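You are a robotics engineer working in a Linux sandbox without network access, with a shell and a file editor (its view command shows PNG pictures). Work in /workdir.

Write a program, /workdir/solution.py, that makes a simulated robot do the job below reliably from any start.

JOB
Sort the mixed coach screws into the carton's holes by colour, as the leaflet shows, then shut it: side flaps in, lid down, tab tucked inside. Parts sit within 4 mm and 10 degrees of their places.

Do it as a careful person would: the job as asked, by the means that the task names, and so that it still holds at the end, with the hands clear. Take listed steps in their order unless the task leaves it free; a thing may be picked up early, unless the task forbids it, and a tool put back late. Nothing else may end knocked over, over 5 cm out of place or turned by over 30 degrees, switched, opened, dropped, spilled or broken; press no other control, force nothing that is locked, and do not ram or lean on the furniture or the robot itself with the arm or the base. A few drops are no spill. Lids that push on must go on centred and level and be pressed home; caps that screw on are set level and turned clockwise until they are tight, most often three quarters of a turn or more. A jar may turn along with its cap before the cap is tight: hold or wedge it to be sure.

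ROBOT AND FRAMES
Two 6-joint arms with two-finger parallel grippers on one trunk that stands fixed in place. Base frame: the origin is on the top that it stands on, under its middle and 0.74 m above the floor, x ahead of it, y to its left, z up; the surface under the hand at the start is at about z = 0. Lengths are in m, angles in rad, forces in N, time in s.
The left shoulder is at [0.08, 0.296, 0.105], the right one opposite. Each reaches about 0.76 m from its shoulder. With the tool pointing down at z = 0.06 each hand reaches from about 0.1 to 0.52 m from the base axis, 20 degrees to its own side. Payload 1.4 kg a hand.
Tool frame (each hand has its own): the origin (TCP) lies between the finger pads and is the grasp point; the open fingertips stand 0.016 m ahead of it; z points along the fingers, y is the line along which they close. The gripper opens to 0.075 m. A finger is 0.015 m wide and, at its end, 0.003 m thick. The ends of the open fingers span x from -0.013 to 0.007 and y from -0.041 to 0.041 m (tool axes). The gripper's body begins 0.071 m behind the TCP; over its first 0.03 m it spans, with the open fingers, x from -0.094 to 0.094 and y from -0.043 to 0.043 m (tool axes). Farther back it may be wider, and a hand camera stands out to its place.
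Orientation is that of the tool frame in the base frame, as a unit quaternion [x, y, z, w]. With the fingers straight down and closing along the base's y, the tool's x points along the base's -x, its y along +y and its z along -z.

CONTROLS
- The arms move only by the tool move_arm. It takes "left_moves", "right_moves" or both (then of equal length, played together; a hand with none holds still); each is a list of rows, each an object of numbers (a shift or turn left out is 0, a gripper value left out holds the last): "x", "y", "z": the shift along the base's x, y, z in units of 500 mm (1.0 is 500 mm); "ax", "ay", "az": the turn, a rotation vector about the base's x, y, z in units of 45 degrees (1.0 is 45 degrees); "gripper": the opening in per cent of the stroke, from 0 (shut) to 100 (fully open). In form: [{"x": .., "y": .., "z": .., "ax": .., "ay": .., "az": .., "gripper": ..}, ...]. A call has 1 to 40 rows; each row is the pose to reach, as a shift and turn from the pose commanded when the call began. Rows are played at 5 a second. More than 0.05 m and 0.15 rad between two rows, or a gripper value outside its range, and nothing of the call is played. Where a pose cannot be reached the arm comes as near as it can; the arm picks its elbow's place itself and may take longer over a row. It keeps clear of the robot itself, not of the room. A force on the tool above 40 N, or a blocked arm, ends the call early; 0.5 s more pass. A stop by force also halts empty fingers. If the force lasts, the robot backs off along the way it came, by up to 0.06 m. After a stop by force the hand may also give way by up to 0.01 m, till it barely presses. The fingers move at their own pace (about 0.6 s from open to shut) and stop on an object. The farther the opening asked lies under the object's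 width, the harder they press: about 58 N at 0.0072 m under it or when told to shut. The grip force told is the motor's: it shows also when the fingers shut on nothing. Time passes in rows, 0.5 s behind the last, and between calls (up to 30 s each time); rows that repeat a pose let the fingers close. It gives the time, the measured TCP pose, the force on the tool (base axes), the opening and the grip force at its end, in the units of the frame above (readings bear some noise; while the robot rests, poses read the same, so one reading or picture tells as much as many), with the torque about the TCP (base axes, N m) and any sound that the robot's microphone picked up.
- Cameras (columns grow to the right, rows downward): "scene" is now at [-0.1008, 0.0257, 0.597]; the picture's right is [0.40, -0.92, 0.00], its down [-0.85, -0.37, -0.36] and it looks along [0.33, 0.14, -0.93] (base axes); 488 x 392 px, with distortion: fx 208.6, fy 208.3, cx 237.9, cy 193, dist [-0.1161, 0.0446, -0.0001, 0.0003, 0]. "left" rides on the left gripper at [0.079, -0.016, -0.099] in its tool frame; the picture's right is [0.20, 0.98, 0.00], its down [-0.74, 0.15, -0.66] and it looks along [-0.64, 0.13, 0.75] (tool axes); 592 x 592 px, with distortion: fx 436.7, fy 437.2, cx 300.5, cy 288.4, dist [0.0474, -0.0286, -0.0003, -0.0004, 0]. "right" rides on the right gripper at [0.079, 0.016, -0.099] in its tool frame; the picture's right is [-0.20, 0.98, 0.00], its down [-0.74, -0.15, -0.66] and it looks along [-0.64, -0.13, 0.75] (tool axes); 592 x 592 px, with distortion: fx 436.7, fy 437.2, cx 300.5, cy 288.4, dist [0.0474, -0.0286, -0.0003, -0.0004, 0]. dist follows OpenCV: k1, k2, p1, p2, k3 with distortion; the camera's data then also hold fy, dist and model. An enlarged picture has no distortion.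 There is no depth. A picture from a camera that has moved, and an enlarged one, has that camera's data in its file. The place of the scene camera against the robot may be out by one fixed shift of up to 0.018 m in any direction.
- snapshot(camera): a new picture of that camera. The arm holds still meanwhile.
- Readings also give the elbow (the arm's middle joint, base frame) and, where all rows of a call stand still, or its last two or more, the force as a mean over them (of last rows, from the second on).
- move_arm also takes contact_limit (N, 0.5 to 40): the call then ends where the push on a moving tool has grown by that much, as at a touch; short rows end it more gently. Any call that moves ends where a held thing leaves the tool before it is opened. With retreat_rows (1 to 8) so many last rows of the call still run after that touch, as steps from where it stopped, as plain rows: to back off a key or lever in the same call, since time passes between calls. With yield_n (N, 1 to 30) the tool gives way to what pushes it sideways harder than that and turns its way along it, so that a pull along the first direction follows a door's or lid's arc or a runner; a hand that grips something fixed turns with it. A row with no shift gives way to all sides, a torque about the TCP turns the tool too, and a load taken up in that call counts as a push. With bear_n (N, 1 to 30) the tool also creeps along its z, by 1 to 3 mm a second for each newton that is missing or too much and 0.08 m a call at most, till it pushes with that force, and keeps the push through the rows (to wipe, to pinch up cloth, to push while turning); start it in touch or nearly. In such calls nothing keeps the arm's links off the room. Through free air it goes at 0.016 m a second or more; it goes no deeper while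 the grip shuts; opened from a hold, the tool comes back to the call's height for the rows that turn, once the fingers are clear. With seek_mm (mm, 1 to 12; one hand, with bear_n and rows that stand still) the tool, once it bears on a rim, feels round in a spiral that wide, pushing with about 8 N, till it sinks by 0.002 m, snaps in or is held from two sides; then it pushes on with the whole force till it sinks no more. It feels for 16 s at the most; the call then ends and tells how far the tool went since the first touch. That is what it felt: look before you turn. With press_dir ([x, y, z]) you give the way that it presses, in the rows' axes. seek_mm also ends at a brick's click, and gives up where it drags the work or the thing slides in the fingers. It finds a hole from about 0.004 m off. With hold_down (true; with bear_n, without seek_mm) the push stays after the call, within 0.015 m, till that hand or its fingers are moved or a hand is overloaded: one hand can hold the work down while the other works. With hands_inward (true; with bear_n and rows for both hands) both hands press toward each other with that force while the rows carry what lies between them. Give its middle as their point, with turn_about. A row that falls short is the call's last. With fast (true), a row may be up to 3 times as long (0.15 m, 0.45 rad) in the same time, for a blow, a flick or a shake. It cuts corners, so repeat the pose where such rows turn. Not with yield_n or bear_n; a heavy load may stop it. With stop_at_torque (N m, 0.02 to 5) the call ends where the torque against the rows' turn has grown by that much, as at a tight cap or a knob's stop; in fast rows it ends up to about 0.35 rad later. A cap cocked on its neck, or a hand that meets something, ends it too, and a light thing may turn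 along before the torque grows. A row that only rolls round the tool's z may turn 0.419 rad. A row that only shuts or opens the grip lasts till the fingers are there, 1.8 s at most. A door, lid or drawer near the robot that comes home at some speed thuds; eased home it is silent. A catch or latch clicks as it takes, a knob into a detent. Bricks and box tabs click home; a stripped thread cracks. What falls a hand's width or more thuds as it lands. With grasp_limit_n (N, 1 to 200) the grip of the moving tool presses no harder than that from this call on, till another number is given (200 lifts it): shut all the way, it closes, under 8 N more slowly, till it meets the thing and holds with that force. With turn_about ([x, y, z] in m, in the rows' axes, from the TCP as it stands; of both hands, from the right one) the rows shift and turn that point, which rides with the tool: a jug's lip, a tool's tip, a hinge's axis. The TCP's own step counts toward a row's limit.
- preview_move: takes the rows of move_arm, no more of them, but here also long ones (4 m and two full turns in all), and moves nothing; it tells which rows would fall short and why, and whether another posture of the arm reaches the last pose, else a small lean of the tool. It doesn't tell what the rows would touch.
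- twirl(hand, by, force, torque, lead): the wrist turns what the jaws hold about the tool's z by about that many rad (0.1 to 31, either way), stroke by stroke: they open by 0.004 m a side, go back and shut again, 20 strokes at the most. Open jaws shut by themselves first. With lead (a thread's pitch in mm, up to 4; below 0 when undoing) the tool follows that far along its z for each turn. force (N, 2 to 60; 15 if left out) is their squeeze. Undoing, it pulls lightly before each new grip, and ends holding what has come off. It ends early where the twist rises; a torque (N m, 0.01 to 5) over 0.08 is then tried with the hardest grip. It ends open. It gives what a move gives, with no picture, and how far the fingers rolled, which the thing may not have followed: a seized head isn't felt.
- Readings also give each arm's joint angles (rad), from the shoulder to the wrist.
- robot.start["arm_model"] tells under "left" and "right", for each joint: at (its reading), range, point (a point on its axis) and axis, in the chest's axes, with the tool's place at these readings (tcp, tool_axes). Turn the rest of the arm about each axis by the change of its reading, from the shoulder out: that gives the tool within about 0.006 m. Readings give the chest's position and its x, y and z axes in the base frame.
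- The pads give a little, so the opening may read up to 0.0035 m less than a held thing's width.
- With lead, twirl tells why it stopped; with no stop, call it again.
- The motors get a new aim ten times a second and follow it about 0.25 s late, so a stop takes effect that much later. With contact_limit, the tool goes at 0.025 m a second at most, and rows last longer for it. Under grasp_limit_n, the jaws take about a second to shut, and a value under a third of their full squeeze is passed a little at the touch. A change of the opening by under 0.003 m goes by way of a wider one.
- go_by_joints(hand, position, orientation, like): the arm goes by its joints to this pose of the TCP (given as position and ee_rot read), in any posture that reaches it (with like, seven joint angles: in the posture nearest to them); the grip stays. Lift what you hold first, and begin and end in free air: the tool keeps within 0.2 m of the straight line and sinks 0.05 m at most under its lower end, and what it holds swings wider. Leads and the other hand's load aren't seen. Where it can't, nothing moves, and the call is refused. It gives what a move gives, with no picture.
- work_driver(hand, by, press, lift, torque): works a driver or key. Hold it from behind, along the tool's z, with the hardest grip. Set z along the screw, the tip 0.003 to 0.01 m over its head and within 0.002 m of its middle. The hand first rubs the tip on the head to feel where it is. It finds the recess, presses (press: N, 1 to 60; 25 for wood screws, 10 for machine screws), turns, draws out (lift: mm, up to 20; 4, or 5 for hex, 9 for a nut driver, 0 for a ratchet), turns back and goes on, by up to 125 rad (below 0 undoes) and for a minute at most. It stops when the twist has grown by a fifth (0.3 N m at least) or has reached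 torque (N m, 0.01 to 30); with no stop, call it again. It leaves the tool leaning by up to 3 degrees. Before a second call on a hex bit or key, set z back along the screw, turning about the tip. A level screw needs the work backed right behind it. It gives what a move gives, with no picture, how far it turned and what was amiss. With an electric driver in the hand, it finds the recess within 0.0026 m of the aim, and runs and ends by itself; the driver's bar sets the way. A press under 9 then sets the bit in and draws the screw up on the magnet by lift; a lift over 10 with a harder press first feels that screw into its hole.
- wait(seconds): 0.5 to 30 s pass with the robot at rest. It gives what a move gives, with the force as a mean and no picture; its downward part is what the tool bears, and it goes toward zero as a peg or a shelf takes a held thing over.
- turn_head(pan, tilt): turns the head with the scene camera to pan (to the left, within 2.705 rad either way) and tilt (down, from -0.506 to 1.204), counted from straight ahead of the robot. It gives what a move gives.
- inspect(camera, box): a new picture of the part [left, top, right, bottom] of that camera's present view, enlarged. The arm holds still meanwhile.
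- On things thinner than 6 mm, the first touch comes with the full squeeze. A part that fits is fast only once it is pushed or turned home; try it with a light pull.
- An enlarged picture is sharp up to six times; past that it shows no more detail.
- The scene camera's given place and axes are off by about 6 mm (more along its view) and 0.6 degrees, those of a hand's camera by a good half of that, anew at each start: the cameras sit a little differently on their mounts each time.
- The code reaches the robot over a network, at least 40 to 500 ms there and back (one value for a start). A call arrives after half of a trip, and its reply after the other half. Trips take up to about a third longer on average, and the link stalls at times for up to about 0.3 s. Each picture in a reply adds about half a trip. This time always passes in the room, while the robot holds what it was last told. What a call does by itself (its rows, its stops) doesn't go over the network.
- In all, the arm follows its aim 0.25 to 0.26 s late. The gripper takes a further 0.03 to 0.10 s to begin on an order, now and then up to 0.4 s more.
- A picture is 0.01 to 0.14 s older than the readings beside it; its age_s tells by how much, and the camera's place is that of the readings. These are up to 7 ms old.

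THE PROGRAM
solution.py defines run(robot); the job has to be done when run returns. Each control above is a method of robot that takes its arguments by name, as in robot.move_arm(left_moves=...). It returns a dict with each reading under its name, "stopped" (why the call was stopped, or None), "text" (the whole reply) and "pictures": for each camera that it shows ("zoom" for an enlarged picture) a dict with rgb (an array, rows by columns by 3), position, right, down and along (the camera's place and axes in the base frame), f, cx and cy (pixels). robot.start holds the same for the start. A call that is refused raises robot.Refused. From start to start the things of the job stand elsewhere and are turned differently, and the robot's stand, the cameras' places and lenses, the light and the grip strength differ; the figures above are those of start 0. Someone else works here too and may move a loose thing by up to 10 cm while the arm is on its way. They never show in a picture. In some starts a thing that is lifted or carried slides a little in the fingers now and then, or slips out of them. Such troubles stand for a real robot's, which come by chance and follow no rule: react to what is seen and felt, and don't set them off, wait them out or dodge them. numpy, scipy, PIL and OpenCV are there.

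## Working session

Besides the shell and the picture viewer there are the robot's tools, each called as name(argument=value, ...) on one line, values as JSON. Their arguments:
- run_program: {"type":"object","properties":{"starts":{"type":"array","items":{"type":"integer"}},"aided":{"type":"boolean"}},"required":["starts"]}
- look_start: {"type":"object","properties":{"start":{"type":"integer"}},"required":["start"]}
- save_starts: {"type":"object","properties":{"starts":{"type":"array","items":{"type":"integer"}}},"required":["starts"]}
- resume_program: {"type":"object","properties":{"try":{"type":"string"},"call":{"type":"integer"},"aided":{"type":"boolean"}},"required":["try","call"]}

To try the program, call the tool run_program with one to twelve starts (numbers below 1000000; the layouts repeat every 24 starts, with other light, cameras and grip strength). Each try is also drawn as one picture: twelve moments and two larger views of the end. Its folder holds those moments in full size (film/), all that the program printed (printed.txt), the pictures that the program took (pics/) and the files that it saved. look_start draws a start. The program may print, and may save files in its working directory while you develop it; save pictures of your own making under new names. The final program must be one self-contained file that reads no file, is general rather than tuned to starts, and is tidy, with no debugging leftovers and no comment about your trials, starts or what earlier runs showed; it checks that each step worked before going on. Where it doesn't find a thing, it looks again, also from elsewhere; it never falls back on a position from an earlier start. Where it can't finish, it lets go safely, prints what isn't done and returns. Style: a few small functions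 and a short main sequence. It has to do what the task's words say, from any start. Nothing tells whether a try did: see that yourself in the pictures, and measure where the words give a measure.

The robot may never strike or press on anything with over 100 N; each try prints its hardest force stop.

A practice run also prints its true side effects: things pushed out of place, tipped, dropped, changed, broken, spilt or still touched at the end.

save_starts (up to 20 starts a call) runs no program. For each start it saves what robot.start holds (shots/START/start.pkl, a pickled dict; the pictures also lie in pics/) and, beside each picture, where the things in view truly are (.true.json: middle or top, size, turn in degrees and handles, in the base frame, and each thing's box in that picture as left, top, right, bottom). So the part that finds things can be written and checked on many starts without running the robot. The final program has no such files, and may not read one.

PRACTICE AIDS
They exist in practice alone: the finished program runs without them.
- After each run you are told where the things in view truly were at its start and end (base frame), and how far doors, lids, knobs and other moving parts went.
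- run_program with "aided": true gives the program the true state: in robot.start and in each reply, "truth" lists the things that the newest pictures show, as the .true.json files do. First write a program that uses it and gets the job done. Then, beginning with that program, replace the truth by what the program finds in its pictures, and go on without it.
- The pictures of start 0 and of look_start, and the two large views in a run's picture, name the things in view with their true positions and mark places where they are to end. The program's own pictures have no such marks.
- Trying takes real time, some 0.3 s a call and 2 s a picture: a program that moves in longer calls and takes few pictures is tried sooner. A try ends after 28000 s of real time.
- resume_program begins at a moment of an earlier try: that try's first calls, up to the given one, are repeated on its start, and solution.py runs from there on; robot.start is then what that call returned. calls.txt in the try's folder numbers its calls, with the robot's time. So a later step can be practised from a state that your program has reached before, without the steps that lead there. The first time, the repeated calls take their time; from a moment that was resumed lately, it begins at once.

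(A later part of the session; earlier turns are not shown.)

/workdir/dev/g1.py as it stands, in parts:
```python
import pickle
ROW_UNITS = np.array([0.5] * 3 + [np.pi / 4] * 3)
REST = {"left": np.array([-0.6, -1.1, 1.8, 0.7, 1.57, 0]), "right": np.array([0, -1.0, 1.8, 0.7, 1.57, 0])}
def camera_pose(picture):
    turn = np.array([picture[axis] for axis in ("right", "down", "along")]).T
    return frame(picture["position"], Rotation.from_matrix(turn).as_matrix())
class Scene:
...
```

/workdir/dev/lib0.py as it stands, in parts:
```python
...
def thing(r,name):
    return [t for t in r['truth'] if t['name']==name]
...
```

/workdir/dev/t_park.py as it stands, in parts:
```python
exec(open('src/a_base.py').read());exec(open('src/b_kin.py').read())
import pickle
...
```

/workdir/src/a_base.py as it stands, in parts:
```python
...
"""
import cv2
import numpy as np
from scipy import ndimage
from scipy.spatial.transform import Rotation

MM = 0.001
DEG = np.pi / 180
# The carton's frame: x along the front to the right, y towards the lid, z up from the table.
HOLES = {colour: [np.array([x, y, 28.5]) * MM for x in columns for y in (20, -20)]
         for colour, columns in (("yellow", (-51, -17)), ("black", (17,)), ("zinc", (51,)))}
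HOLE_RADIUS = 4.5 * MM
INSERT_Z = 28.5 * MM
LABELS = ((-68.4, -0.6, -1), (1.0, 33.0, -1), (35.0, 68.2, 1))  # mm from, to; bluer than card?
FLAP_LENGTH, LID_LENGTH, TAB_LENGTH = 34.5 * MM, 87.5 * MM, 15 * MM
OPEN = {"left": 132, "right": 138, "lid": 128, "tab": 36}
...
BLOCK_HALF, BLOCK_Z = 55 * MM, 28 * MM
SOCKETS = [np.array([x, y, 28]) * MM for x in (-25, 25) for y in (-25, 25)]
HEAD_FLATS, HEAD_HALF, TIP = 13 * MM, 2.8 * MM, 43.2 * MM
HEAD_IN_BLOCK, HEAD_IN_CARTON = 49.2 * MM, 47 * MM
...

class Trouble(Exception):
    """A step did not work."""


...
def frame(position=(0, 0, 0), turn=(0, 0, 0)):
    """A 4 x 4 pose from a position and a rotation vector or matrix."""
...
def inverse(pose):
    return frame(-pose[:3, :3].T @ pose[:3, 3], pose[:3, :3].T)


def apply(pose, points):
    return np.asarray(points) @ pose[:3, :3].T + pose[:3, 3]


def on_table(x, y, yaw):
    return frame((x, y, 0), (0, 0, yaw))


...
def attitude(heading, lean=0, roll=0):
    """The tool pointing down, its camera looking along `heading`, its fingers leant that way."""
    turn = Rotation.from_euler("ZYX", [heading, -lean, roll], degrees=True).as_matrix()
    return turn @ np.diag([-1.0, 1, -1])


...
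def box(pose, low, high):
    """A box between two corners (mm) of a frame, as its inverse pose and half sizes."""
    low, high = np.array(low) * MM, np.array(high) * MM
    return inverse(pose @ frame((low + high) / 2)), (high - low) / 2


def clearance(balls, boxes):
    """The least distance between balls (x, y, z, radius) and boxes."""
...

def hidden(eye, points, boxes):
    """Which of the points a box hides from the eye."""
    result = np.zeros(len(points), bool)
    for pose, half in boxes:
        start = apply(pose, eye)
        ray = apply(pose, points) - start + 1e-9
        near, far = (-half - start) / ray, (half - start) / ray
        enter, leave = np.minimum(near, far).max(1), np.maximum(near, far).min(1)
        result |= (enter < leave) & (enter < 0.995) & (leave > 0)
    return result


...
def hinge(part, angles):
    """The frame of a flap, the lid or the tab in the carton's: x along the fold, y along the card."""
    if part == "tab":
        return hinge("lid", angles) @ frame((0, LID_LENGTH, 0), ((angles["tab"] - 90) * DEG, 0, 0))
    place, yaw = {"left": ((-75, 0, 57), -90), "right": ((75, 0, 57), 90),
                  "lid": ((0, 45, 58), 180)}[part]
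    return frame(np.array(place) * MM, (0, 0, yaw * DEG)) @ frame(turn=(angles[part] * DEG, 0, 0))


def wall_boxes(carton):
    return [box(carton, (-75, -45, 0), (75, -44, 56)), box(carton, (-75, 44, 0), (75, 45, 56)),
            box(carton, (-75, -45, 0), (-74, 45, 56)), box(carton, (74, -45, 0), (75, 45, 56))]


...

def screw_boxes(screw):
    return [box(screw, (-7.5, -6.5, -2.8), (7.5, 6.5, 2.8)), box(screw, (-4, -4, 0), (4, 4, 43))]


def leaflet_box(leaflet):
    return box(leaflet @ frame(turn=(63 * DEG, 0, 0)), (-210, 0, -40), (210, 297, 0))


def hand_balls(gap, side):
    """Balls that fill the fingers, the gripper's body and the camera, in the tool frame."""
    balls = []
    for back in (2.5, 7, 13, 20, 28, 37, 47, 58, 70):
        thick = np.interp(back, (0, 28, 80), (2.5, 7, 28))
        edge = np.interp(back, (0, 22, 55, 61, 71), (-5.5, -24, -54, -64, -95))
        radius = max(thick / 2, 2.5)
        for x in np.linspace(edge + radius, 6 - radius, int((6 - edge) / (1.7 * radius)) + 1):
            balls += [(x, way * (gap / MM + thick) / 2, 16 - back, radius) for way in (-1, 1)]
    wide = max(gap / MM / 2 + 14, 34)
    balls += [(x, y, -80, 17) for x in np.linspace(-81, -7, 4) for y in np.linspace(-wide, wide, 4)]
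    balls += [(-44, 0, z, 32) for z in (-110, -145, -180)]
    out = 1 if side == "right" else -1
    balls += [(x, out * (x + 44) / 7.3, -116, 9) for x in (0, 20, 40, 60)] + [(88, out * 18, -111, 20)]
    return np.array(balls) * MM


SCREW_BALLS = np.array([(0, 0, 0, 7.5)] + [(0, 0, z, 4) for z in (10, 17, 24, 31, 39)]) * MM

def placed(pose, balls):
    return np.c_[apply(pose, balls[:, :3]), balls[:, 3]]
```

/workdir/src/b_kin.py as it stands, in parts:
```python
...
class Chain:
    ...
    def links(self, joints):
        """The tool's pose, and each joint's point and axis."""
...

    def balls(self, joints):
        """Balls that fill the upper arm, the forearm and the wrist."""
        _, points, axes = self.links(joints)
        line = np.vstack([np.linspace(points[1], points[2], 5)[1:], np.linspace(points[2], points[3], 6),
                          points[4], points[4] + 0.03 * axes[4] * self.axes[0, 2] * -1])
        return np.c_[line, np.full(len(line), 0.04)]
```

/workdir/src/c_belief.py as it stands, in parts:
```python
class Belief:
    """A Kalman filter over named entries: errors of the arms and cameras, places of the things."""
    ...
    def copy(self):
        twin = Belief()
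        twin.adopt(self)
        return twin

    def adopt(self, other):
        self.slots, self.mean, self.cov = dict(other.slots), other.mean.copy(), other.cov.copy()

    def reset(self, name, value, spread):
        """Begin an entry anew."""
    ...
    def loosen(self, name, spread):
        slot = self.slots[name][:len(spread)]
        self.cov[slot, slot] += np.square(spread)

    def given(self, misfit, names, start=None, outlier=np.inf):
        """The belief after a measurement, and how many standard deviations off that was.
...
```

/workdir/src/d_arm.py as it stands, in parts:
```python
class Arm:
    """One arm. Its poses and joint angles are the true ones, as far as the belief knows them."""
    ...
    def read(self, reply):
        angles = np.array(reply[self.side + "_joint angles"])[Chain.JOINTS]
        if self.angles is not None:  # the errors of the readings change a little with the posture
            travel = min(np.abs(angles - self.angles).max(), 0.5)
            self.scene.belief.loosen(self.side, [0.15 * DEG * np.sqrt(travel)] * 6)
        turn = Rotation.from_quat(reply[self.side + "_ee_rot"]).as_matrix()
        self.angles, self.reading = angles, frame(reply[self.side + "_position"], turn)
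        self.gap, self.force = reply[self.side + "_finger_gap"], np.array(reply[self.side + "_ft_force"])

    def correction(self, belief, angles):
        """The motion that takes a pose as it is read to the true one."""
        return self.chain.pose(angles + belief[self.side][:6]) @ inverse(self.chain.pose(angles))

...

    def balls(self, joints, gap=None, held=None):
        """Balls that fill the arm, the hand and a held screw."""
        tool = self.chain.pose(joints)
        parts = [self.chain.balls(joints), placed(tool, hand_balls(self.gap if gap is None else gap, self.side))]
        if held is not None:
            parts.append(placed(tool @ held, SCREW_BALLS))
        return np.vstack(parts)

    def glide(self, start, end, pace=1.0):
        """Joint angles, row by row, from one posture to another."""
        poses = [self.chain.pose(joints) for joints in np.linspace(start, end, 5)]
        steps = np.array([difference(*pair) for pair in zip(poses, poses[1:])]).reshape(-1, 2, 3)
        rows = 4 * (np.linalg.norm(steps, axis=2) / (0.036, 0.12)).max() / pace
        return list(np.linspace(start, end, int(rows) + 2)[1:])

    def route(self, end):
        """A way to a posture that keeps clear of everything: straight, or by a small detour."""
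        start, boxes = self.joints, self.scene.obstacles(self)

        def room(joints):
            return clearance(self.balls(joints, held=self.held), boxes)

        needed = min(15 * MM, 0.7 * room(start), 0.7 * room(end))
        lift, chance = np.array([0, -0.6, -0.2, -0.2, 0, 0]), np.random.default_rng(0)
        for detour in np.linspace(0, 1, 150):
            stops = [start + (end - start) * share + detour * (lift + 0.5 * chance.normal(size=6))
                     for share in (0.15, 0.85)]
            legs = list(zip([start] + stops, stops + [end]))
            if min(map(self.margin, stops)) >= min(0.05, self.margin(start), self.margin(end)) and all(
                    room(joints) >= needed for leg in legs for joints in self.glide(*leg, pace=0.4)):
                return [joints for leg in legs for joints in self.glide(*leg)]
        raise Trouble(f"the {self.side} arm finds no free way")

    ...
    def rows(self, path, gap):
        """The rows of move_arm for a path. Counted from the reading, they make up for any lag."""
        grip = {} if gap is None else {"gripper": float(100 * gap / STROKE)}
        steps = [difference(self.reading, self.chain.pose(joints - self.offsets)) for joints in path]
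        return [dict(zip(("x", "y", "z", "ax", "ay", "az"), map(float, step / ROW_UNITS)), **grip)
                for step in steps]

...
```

View /workdir/dev/v.png

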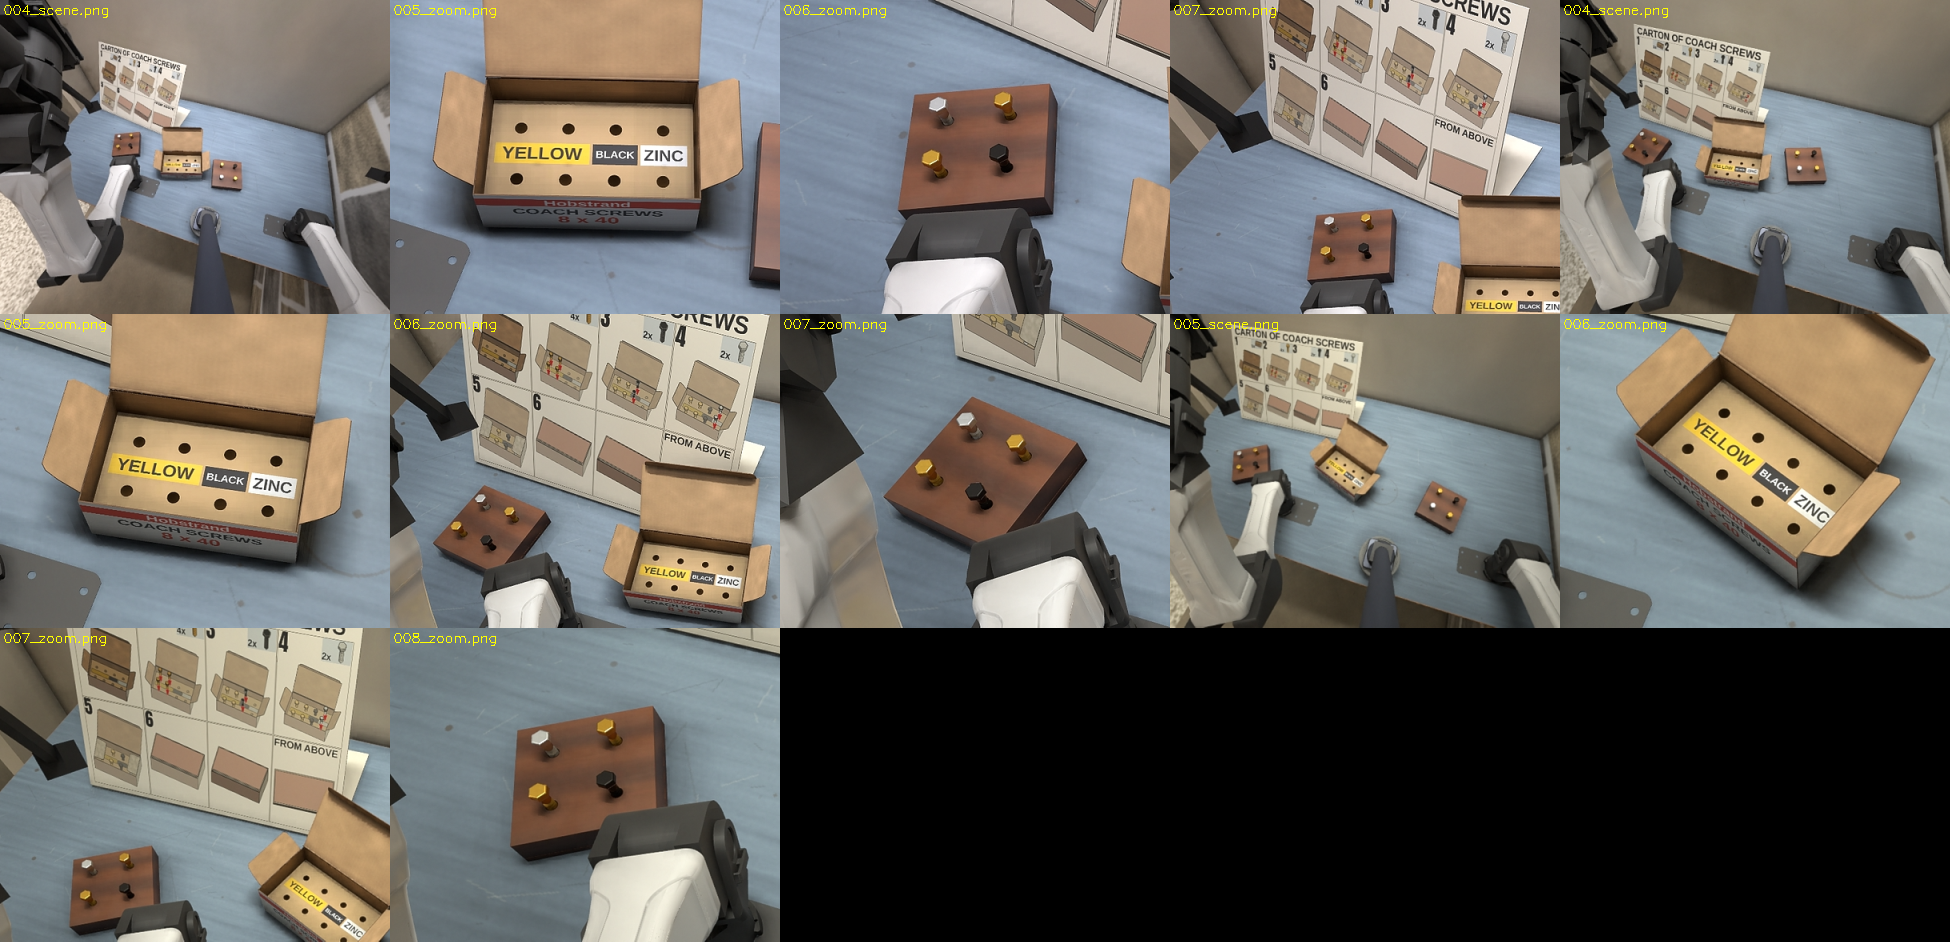

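```bash
cd /workdir; python3 - <<'EOF'
s=open('src/a_base.py').read()
s=s.replace('''

class Trouble(Exception):''','''ROW_UNITS = np.array([0.5] * 3 + [np.pi / 4] * 3)
REST = {"left": np.array([-0.6, -1.1, 1.8, 0.7, 1.57, 0]), "right": np.array([0, -1.0, 1.8, 0.7, 1.57, 0])}


class Trouble(Exception):''')
s=s.replace('''def hidden(eye''','''def spacing(balls, others):
    """The least distance between two sets of balls."""
    return (cdist(balls[:, :3], others[:, :3]) - balls[:, 3:] - others[:, 3]).min()


def hidden(eye''')
s=s.replace("from scipy.spatial.transform","from scipy.spatial.distance import cdist\nfrom scipy.spatial.transform")
i=s.index("def wall_boxes");j=s.index("def hand_balls")
s=s[:i]+'''def screw_boxes(screw):
    return [box(screw, (-7.5, -6.5, -2.8), (7.5, 6.5, 2.8)), box(screw, (-4, -4, 0), (4, 4, 43))]


def upright(pose, place, height):
    """The pose of a screw that stands at a place of a thing, its flats facing the thing's x."""
    return pose @ frame((*place[:2], height), attitude(90))


@functools.lru_cache
'''+s[j:]
s=s.replace("import cv2\n","import functools\n\nimport cv2\n",1)
open('src/a_base.py','w').write(s)
s=open('src/b_kin.py').read()
i=s.index("    def balls")
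s=s[:i]+'''    def balls(self, joints):
        """Balls that fill the shoulder and upper arm (the first five), the forearm and the wrist."""
        _, points, axes = self.links(joints)
        line = np.vstack([np.linspace(points[1], points[2], 5), np.linspace(points[2], points[3], 6)[1:],
                          points[4], points[4] - 0.03 * axes[4] * self.axes[0, 2]])
        return np.c_[line, np.full(len(line), 0.04)]
'''
open('src/b_kin.py','w').write(s)
s=open('src/d_arm.py').read()
i=s.index("    def balls");j=s.index("    def glide")
s=s[:i]+'''    def balls(self, joints, gap=None, held=None):
        """Balls that fill the arm, the hand and a held screw."""
        tool, gap = self.chain.pose(joints), self.gap if gap is None else gap
        parts = [self.chain.balls(joints), placed(tool, hand_balls(round(gap, 3), self.side))]
        if held is not None:
            parts.append(placed(tool @ held, SCREW_BALLS))
        return np.vstack(parts)

    def room(self, joints, obstacles, gap=None, held=None):
        """How far the arm in a posture is from boxes and balls, and its hand from its upper arm."""
        boxes, others = obstacles
        balls = self.balls(joints, gap, held)
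        return min(clearance(balls[1:], boxes), spacing(balls, others), spacing(balls[12:], balls[:5]))

'''+s[j:]
s=s.replace('''        start, boxes = self.joints, self.scene.obstacles(self)

        def room(joints):
            return clearance(self.balls(joints, held=self.held), boxes)

''','''        start = self.joints
        room = functools.partial(self.room, obstacles=self.scene.obstacles(self), held=self.held)
''')
open('src/d_arm.py','w').write(s)
EOF
cat > src/e_things.py <<'EOF'


# ---------------------------------------------------------------- things

def trace(corners, step=3):
    """Short pieces of edge along a line through corners (mm). Seen from outside, the side on
    their right is the lighter one."""
    corners, pieces = np.array(corners, float), []
    for start, end in zip(corners, corners[1:]):
        count = max(1, round(np.linalg.norm(end - start) / step))
        shares = ((np.arange(count) + 0.5) / count)[:, None, None] + [[0], [0.001]]
        pieces.append(start + shares * (end - start))
    return np.concatenate(pieces) * MM


def ring(centre, radius, count=12):
    """The edge of a dark disc."""
    angles = np.arange(count)[:, None] * 2 * np.pi / count + [0, 0.01]
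    return centre + radius * np.dstack([np.cos(angles), np.sin(angles), 0 * angles])


def blueness(rgb):
    """Tells the table from card and wood, in light and in shadow."""
    return np.log((rgb[..., 2] + 10) / (rgb[..., 0] + 10))


class Thing:
    """Something on the table, with edges for the cameras to find and boxes for the arms to avoid."""

    contrast = staticmethod(blueness)

    def __init__(self, belief, name):
        self.belief, self.name, self.screws = belief, name, {}

    @property
    def pose(self):
        return on_table(*self.belief[self.name])


class Block(Thing):
    """A block with four sockets; `screws` gives the colour of the screw in each full one."""

    radius, level, turns = 90 * MM, BLOCK_Z, np.arange(-135, -45, 5) * DEG

    def screw(self, socket):
        return upright(self.pose, SOCKETS[socket], HEAD_IN_BLOCK)

    def edges(self, eye):
        sides = []
        for quarter in range(4):
            side = frame(turn=(0, 0, quarter * np.pi / 2))
            height = 0 if eye @ side[:3, 0] > BLOCK_HALF else BLOCK_Z / MM
            sides.append(apply(side, trace([(55, -53, height), (55, 53, height)])))
        return np.concatenate(sides)

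    def boxes(self, pose):
        return [box(pose, (-54.9, -54.9, 0.1), (54.9, 54.9, 27.9))] + [
            part for socket in self.screws for part in screw_boxes(upright(pose, SOCKETS[socket], HEAD_IN_BLOCK))]


class Carton(Thing):
    """The carton; `screws` gives the colour in each full hole, `angles` how far each part is open."""

    radius, level, turns = 90 * MM, INSERT_Z, np.arange(-180, 180, 4) * DEG

    def __init__(self, belief, name):
        super().__init__(belief, name)
        self.angles = dict(OPEN)

    @staticmethod
    def contrast(rgb):
        return np.log(rgb[..., 2] + 10)

    def screw(self, hole):
        return upright(self.pose, HOLES[hole], HEAD_IN_CARTON)

    def edges(self, eye):
        holes = [ring(place, HOLE_RADIUS) for hole, place in enumerate(HOLES) if hole not in self.screws]
        labels = [trace([(x, y, INSERT_Z / MM) for x, y in
                         ((left, -8), (right, -8), (right, 8), (left, 8), (left, -8))][::way])
                  for left, right, way in LABELS]
        return np.concatenate(holes + labels)

    def boxes(self, pose):
        walls = [box(pose, (-75, y, 0), (75, y + 1, 56)) for y in (-45, 44)]
        walls += [box(pose, (x, -45, 0), (x + 1, 45, 56)) for x in (-75, 74)]
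        cards = [box(pose @ hinge(part, self.angles), (-half, 0, -0.5), (half, length, 0.5))
                 for part, (half, length) in CARDS.items()]
        return [box(pose, (-75, -45, 0), (75, 45, 28))] + walls + cards + [
            part for hole in self.screws for part in screw_boxes(upright(pose, HOLES[hole], HEAD_IN_CARTON))]


class Leaflet(Thing):
    """The leaflet on its stand; its frame lies in the middle of its lower edge."""

    radius, level, turns = 260 * MM, 0, np.arange(-130, -48, 3) * DEG
    SHEET = frame(turn=(63 * DEG, 0, 0))

    def edges(self, eye):
        return apply(self.SHEET, trace([(-210, 50, 0), (-210, 0, 0), (210, 0, 0), (210, 50, 0)], 6))

    def boxes(self, pose):
        return [box(pose @ self.SHEET, (-209, 1, -40), (209, 297, -1))]
EOF
python3 - <<'EOF'
s=open('/workdir/src/a_base.py').read()
i=s.index("HOLES = {");j=s.index("HOLE_RADIUS")
s=s[:i]+'''HOLES = [np.array([x, y, 28.5]) * MM for x in (-51, -17, 17, 51) for y in (20, -20)]
HOLE_COLOURS = ["yellow"] * 4 + ["black"] * 2 + ["zinc"] * 2
'''+s[j:]
s=s.replace("LABELS = ((-68.4, -0.6, -1), (1.0, 33.0, -1), (35.0, 68.2, 1))  # mm from, to; bluer than card?","LABELS = ((-68.4, -0.6, 1), (1.0, 33.0, 1), (35.0, 68.2, -1))  # from, to (mm); 1 if darker than the card")
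s=s.replace("FLAP_LENGTH, LID_LENGTH, TAB_LENGTH = 34.5 * MM, 87.5 * MM, 15 * MM",'CARDS = {"left": (39, 34.5), "right": (39, 34.5), "lid": (75, 87.5), "tab": (72, 15)}  # mm: half width, length')
s=s.replace("frame((0, LID_LENGTH, 0)",'frame((0, CARDS["lid"][1] * MM, 0)')
open('/workdir/src/a_base.py','w').write(s)
EOF
cat > src/f_view.py <<'EOF'


# ---------------------------------------------------------------- seeing

def camera_pose(picture):
    turn = np.array([picture[axis] for axis in ("right", "down", "along")]).T
    return frame(picture["position"], Rotation.from_matrix(turn).as_matrix())


def sample(image, pixels):
    return ndimage.map_coordinates(image, (pixels[..., 1], pixels[..., 0]), order=1, mode="nearest")


def normals(pieces):
    """Unit vectors to the lighter side of pieces of edge in a picture."""
    along = pieces[:, 1] - pieces[:, 0]
    return along[:, ::-1] * (-1, 1) / np.linalg.norm(along, axis=1, keepdims=True)


class View:
    """A picture and the camera that took it: the scene camera, or that of an arm."""

    def __init__(self, scene, picture, arm=None):
        self.scene, self.arm, self.name = scene, arm, arm.side if arm else "scene"
        self.rgb, self.stated = picture["rgb"].astype(np.float32), camera_pose(picture)
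        self.angles = arm.angles if arm else None
        self.focal = np.array([picture["f"], picture.get("fy", picture["f"])])
        self.centre, self.dist = np.array([picture["cx"], picture["cy"]]), picture.get("dist", (0, 0))
        self.free = self.free_of(np.vstack([a.balls(a.joints, held=a.held) for a in scene.arms.values()]))

    def pose(self, belief=None):
        belief = belief or self.scene.belief
        pose = self.stated @ frame(*belief[self.name][-6:].reshape(2, 3))
        return self.arm.correction(belief, self.angles) @ pose if self.arm else pose

    def pixels(self, points, belief=None):
        local = apply(inverse(self.pose(belief)), points)
        flat = local[..., :2] / np.maximum(local[..., 2:], MM)
        square = np.minimum((flat ** 2).sum(-1, keepdims=True), 3)
        return flat * (1 + self.dist[0] * square + self.dist[1] * square ** 2) * self.focal + self.centre

    def scale(self, points, belief=None):
        """Pixels a metre at these points."""
        return self.focal[0] / np.maximum(apply(inverse(self.pose(belief)), points)[..., 2], MM)

    def free_of(self, balls):
        """A mask of the pixels that these balls do not cover."""
        free = np.pad(np.ones(np.array(self.rgb.shape[:2]) - 8, np.uint8), 4)
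        for pixel, scale, radius in zip(self.pixels(balls[:, :3]), self.scale(balls[:, :3]), balls[:, 3]):
            if self.focal[0] / scale > radius + 15 * MM:
                cv2.circle(free, tuple(map(int, pixel)), int(scale * (radius + 2 * MM)), 0, -1)
        return free

    def search(self, thing, centre, reach, turns):
        """The best match of a thing's edges within reach of a place, as its score and x, y, yaw."""
        cell, eye, middle = thing.radius / 60, self.pose()[:3, 3], np.array([*centre, thing.level])
        steps = np.arange(-int(reach / cell) - 60, int(reach / cell) + 61) * cell
        pixels = self.pixels(middle + np.dstack(np.meshgrid(steps, -steps, [0])))
        blur = max(0.5, self.scale(middle) * cell / 2)
        plan = sample(cv2.GaussianBlur(thing.contrast(self.rgb), None, min(blur, 6)), pixels)
        free = sample(self.free, pixels).astype(np.float32)
        slope = np.dstack(np.gradient(cv2.GaussianBlur(plan, None, 1.0))[::-1])
        slope *= free[..., None] / np.sqrt((slope ** 2).sum(2, keepdims=True) + 0.03 ** 2)
        best = (-np.inf, None)
        for turn in turns:
            pose = on_table(*centre, turn)
            edges = apply(pose, thing.edges(apply(inverse(pose), eye)))
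            edges = edges[~hidden(eye, edges[:, 0], thing.boxes(pose))]
            edges = eye + (edges - eye) * (eye[2] - thing.level) / (eye[2] - edges[..., 2:])
            pieces = (edges - middle)[..., :2] * (1, -1) / cell + 60
            model = np.zeros((121, 121, 2), np.float32)
            np.add.at(model, tuple(np.clip(pieces[:, 0].round().astype(int), 0, 120).T[::-1]), normals(pieces))
            seen = cv2.matchTemplate(free, np.linalg.norm(model, axis=2), cv2.TM_CCORR)
            scores = cv2.matchTemplate(slope, model, cv2.TM_CCORR) / np.sqrt(np.maximum(seen, 0) + 10)
            _, score, _, (column, row) = cv2.minMaxLoc(scores)
            if score > best[0]:
                best = score, np.array([centre[0] + steps[column + 60], centre[1] - steps[row + 60], turn])
        return best

    def match(self, image, edges, belief, reach):
        """Where edges (base frame) show in the picture: the pixels, normals, and which were found."""
        pieces, span = self.pixels(edges, belief), max(1.5, reach * np.median(self.scale(edges[:, 0], belief)))
        across, steps = normals(pieces), np.arange(-int(4 * span) - 4, int(4 * span) + 5) / 4
        profile = sample(image, pieces[:, :1] + steps[:, None] * across[:, None])
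        rise, steps = profile[:, 8:] - profile[:, :-8], steps[4:-4]
        peak = (rise * (1 - 0.3 * (steps / span) ** 2)).argmax(1)
        found = (rise.max(1) > 0.08) & (peak > 0) & (peak < len(steps) - 1)
        return pieces[:, 0] + steps[peak, None] * across, across, found

    def fit(self, thing, prior, reaches=(4 * MM, 2.5 * MM, 1.5 * MM, 1 * MM)):
        """Refine a belief by the thing's edges. Gives it, and the count and share of edges that fit."""
        image, belief, good = cv2.GaussianBlur(thing.contrast(self.rgb), None, 0.8), prior, []
        others = self.scene.boxes(without=thing)
        for reach in reaches:
            pose, eye = on_table(*belief[thing.name]), self.pose(belief)[:3, 3]
            local = thing.edges(apply(inverse(pose), eye))
            points = apply(pose, local[:, 0])
            local = local[(sample(self.free, self.pixels(points, belief)) > 0)
                          & ~hidden(eye, points, thing.boxes(pose) + others)]
            if len(local) < 12:
                return prior, 0, 0
            targets, across, found = self.match(image, apply(pose, local), belief, reach)
            if found.sum() < 12:
                return prior, 0, 0
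            scale = np.median(self.scale(points, belief))
            noise = (0.3 + 0.1 * MM * scale) * np.sqrt(found.sum() / 12)

            def misfit(trial):
                pixels = self.pixels(apply(on_table(*trial[thing.name]), local[found, 0]), trial)
                return ((pixels - targets[found]) * across[found]).sum(1) / noise

            tolerance = max(0.7, reach * scale / 2.5) / noise
            belief, _ = prior.given(misfit, (self.name, thing.name), belief, tolerance)
            good = np.abs(misfit(belief)) < 1.5 * tolerance
        return belief, good.sum(), good.sum() / len(local)

    def locate(self, thing, reach=30 * MM, turn=10 * DEG):
        """Find a thing near its believed place and learn from that. Tells whether it was found."""
        belief, place = self.scene.belief.copy(), self.scene.belief[thing.name]
        belief.loosen(thing.name, (0.2 * MM, 0.2 * MM, 0.1 * DEG))
        _, seen = self.search(thing, place[:2], reach, place[2] + np.arange(-turn, turn + 0.01, 2.5 * DEG))
        marks = np.array([(x, y, thing.level) for x in (-0.04, 0.04) for y in (-0.03, 0.03)])
        pixels = self.pixels(apply(on_table(*seen), marks))
        noise = 4 * MM * self.scale(apply(on_table(*seen), marks))[:, None]

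        def misfit(trial):
            return ((self.pixels(apply(on_table(*trial[thing.name]), marks), trial) - pixels) / noise).ravel()

        rough, surprise = belief.given(misfit, (self.name, thing.name))
        if surprise > 4:  # it has been moved
            belief.reset(thing.name, seen, UNKNOWN_PLACE)
            rough, _ = belief.given(misfit, (self.name, thing.name))
        fitted, count, share = self.fit(thing, rough)
        self.scene.note("locate", self.name, thing.name, count, share, surprise)
        if count >= 20 and share >= 0.55:
            self.scene.belief.adopt(fitted)
        return count >= 20 and share >= 0.55

    def colour(self, screw):
        """The colour of the top of a screw's head."""
        pixels = self.pixels(apply(screw, ring((0, 0, -HEAD_HALF), 3 * MM)[:, 0]))
        return np.array([np.median(sample(self.rgb[..., channel], pixels)) for channel in range(3)])
EOF
cat > src/g_scene.py <<'EOF'


class Scene:
    """The robot and the things around it."""

    def __init__(self, robot):
        self.robot, self.belief, self.things = robot, Belief(), []
        self.belief.reset("scene", 0, [10 * MM] * 3 + [0.7 * DEG] * 3)
        self.arms = {side: Arm(self, side) for side in ("left", "right")}
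        self.overview = None

    def note(self, *words):
        pass

    def boxes(self, without=None):
        return [part for thing in self.things if thing is not without for part in thing.boxes(thing.pose)]

    def obstacles(self, arm, without=None):
        """The boxes and the balls that an arm has to keep clear of."""
        other, = (other for other in self.arms.values() if other is not arm)
        return SURROUNDINGS + self.boxes(without), other.balls(other.joints, held=other.held)

    def play(self, paths, gap=None, **options):
        """Move the arms along paths of joint angles. Tells whether a touch ended the move."""
        count = max(map(len, paths.values()))
        for first in range(0, count, 20):
            part = slice(first, min(first + 20, count))
            moves = {arm.side + "_moves": arm.rows((path + path[-1:] * count)[part], gap)
                     for arm, path in paths.items()}
            reply = self.robot.move_arm(**moves, **options)
            for arm in self.arms.values():
                arm.read(reply)
            if reply["stopped"] and "contact_limit" in options:
                return True
            if reply["stopped"] or "out of reach" in reply["text"]:
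                raise Trouble(f"a move ended early: {reply['stopped'] or 'out of reach'}")
        return False

    def look(self, arm=None):
        name = arm.side if arm else "scene"
        return View(self, self.robot.snapshot(camera=name)["pictures"][name], arm)

    def zoom(self, centre, radius):
        """An enlarged picture of a place from the scene camera."""
        size = np.array(self.overview.rgb.shape[1::-1])
        half = size * np.clip(radius * self.overview.scale(centre) / size[1], 1 / 12, 0.5)
        middle = np.clip(self.overview.pixels(centre), half, size - half)
        reply = self.robot.inspect(camera="scene", box=[int(value) for value in (*(middle - half), *(middle + half))])
        return View(self, reply["pictures"]["zoom"])

    def candidates(self, thing):
        """The places of the table where the overview shows something like the thing, best first."""
        places = [(x, y) for x in np.arange(0.1, 0.45, 0.1) for y in np.arange(-0.3, 0.55, 0.1)]
        found = [self.overview.search(thing, place, 55 * MM, thing.turns) for place in places]
        return [place for _, place in sorted(found, key=lambda match: -match[0])]
EOF
python3 - <<'EOF'
s=open('/workdir/src/a_base.py').read()
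s=s.replace('''SCREW_BALLS = ''','''SURROUNDINGS = [box(np.eye(4), *corners) for corners in (
    ((-900, -900, -50), (900, 900, 0)),  # the table
    ((-50, -50, 0), (50, 50, 25)), ((-25, -25, 0), (25, 25, 600)),  # the scene camera's pole
    ((25, 265, 0), (95, 335, 70)), ((25, -335, 0), (95, -265, 70)),  # the arms' feet
    ((550, -900, 0), (900, 900, 900)), ((-900, -900, 0), (900, -520, 900)))]  # the ends of the work space
UNKNOWN_PLACE = (0.05, 0.05, 0.3)
SCREW_BALLS = ''')
open('/workdir/src/a_base.py','w').write(s)
EOF
cat > dev/t1.py <<'EOF'
import sys,pickle,time,glob,json
import numpy as np
np.set_printoptions(precision=3,suppress=True,linewidth=170)
exec(''.join(open(f).read() for f in sorted(glob.glob('src/*.py'))))
class R: pass
for f in sys.argv[1:]:
    log=pickle.load(open(f,'rb'));r=R();r.start=log['start']
    s=Scene(r)
    for a in s.arms.values():a.read(log['reply'])
    s.note=lambda *w:print('   ',w)
    s.overview=View(s,log['scene']['pictures']['scene'])
    for t in log['scene']['truth']:
        if t['name'] in('coach screw carton','screw block','leaflet'):print(t['name'],t['centre'],t['yaw'])
    for cls in (Carton,Block,Leaflet):
        th=cls(s.belief,cls.__name__);t0=time.time()
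        places = [(x, y) for x in np.arange(0.1, 0.45, 0.1) for y in np.arange(-0.3, 0.55, 0.1)]
        found = sorted([s.overview.search(th, place, 55 * MM, th.turns) for place in places],key=lambda m:-m[0])
        print(cls.__name__,time.time()-t0)
        for sc,p in found[:6]:print('  %.2f'%sc,p*[1,1,1/DEG])
EOF
python3 dev/t1.py runs/011_start0/log.pkl runs/011_start16/log.pkl
```

```text
coach screw carton [0.175, 0.14, 0.028] -73.0
screw block [0.197, 0.396, 0.014] -66.0
leaflet [0.419, 0.425, 0.133] -99.0
Carton 38.11802124977112
  11.49 [  0.179   0.141 -76.   ]
  8.10 [  0.169   0.172 108.   ]
  7.15 [  0.336   0.249 108.   ]
  6.56 [  0.142   0.129 108.   ]
  5.81 [  0.336   0.249 108.   ]
  5.59 [  0.109   0.169 104.   ]
Block 6.9947662353515625
  10.42 [  0.199  -0.033 -80.   ]
  9.28 [  0.208   0.405 -65.   ]
  6.69 [  0.181   0.166 -75.   ]
  6.39 [  0.194   0.121 -75.   ]
  6.34 [  0.199  -0.046 -75.   ]
  5.85 [  0.296   0.151 -75.   ]
Leaflet 7.358546257019043
  6.31 [   0.339    0.457 -100.   ]
  6.26 [   0.335    0.439 -100.   ]
  5.70 [   0.348    0.47  -100.   ]
  5.49 [  0.143   0.043 -88.   ]
  5.43 [  0.148   0.048 -88.   ]
  5.39 [  0.148   0.048 -88.   ]
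coach screw carton [0.2, 0.159, 0.028] -112.0
leaflet [0.415, 0.398, 0.133] -88.0
screw block [0.147, 0.452, 0.014] -59.0
Carton 34.41171145439148
  12.38 [   0.203    0.161 -112.   ]
  6.74 [   0.188    0.129 -116.   ]
  5.39 [  0.26    0.227 -24.   ]
  5.26 [ 0.246  0.148 76.   ]
  4.96 [  0.215   0.246 156.   ]
  4.95 [   0.13     0.136 -112.   ]
Block 5.42030668258667
  10.71 [   0.188   -0.13  -105.   ]
  9.27 [  0.152   0.454 -60.   ]
  9.09 [  0.155   0.454 -60.   ]
  9.07 [  0.152   0.458 -60.   ]
  8.91 [  0.155   0.458 -60.   ]
  7.12 [   0.309    0.127 -110.   ]
Leaflet 5.458833932876587
  5.99 [  0.33    0.404 -88.   ]
  5.97 [  0.326   0.474 -88.   ]
  5.48 [  0.157   0.039 -97.   ]
  5.45 [  0.152   0.035 -97.   ]
  5.11 [  0.161   0.048 -97.   ]
  5.00 [  0.33    0.352 -88.   ]
```

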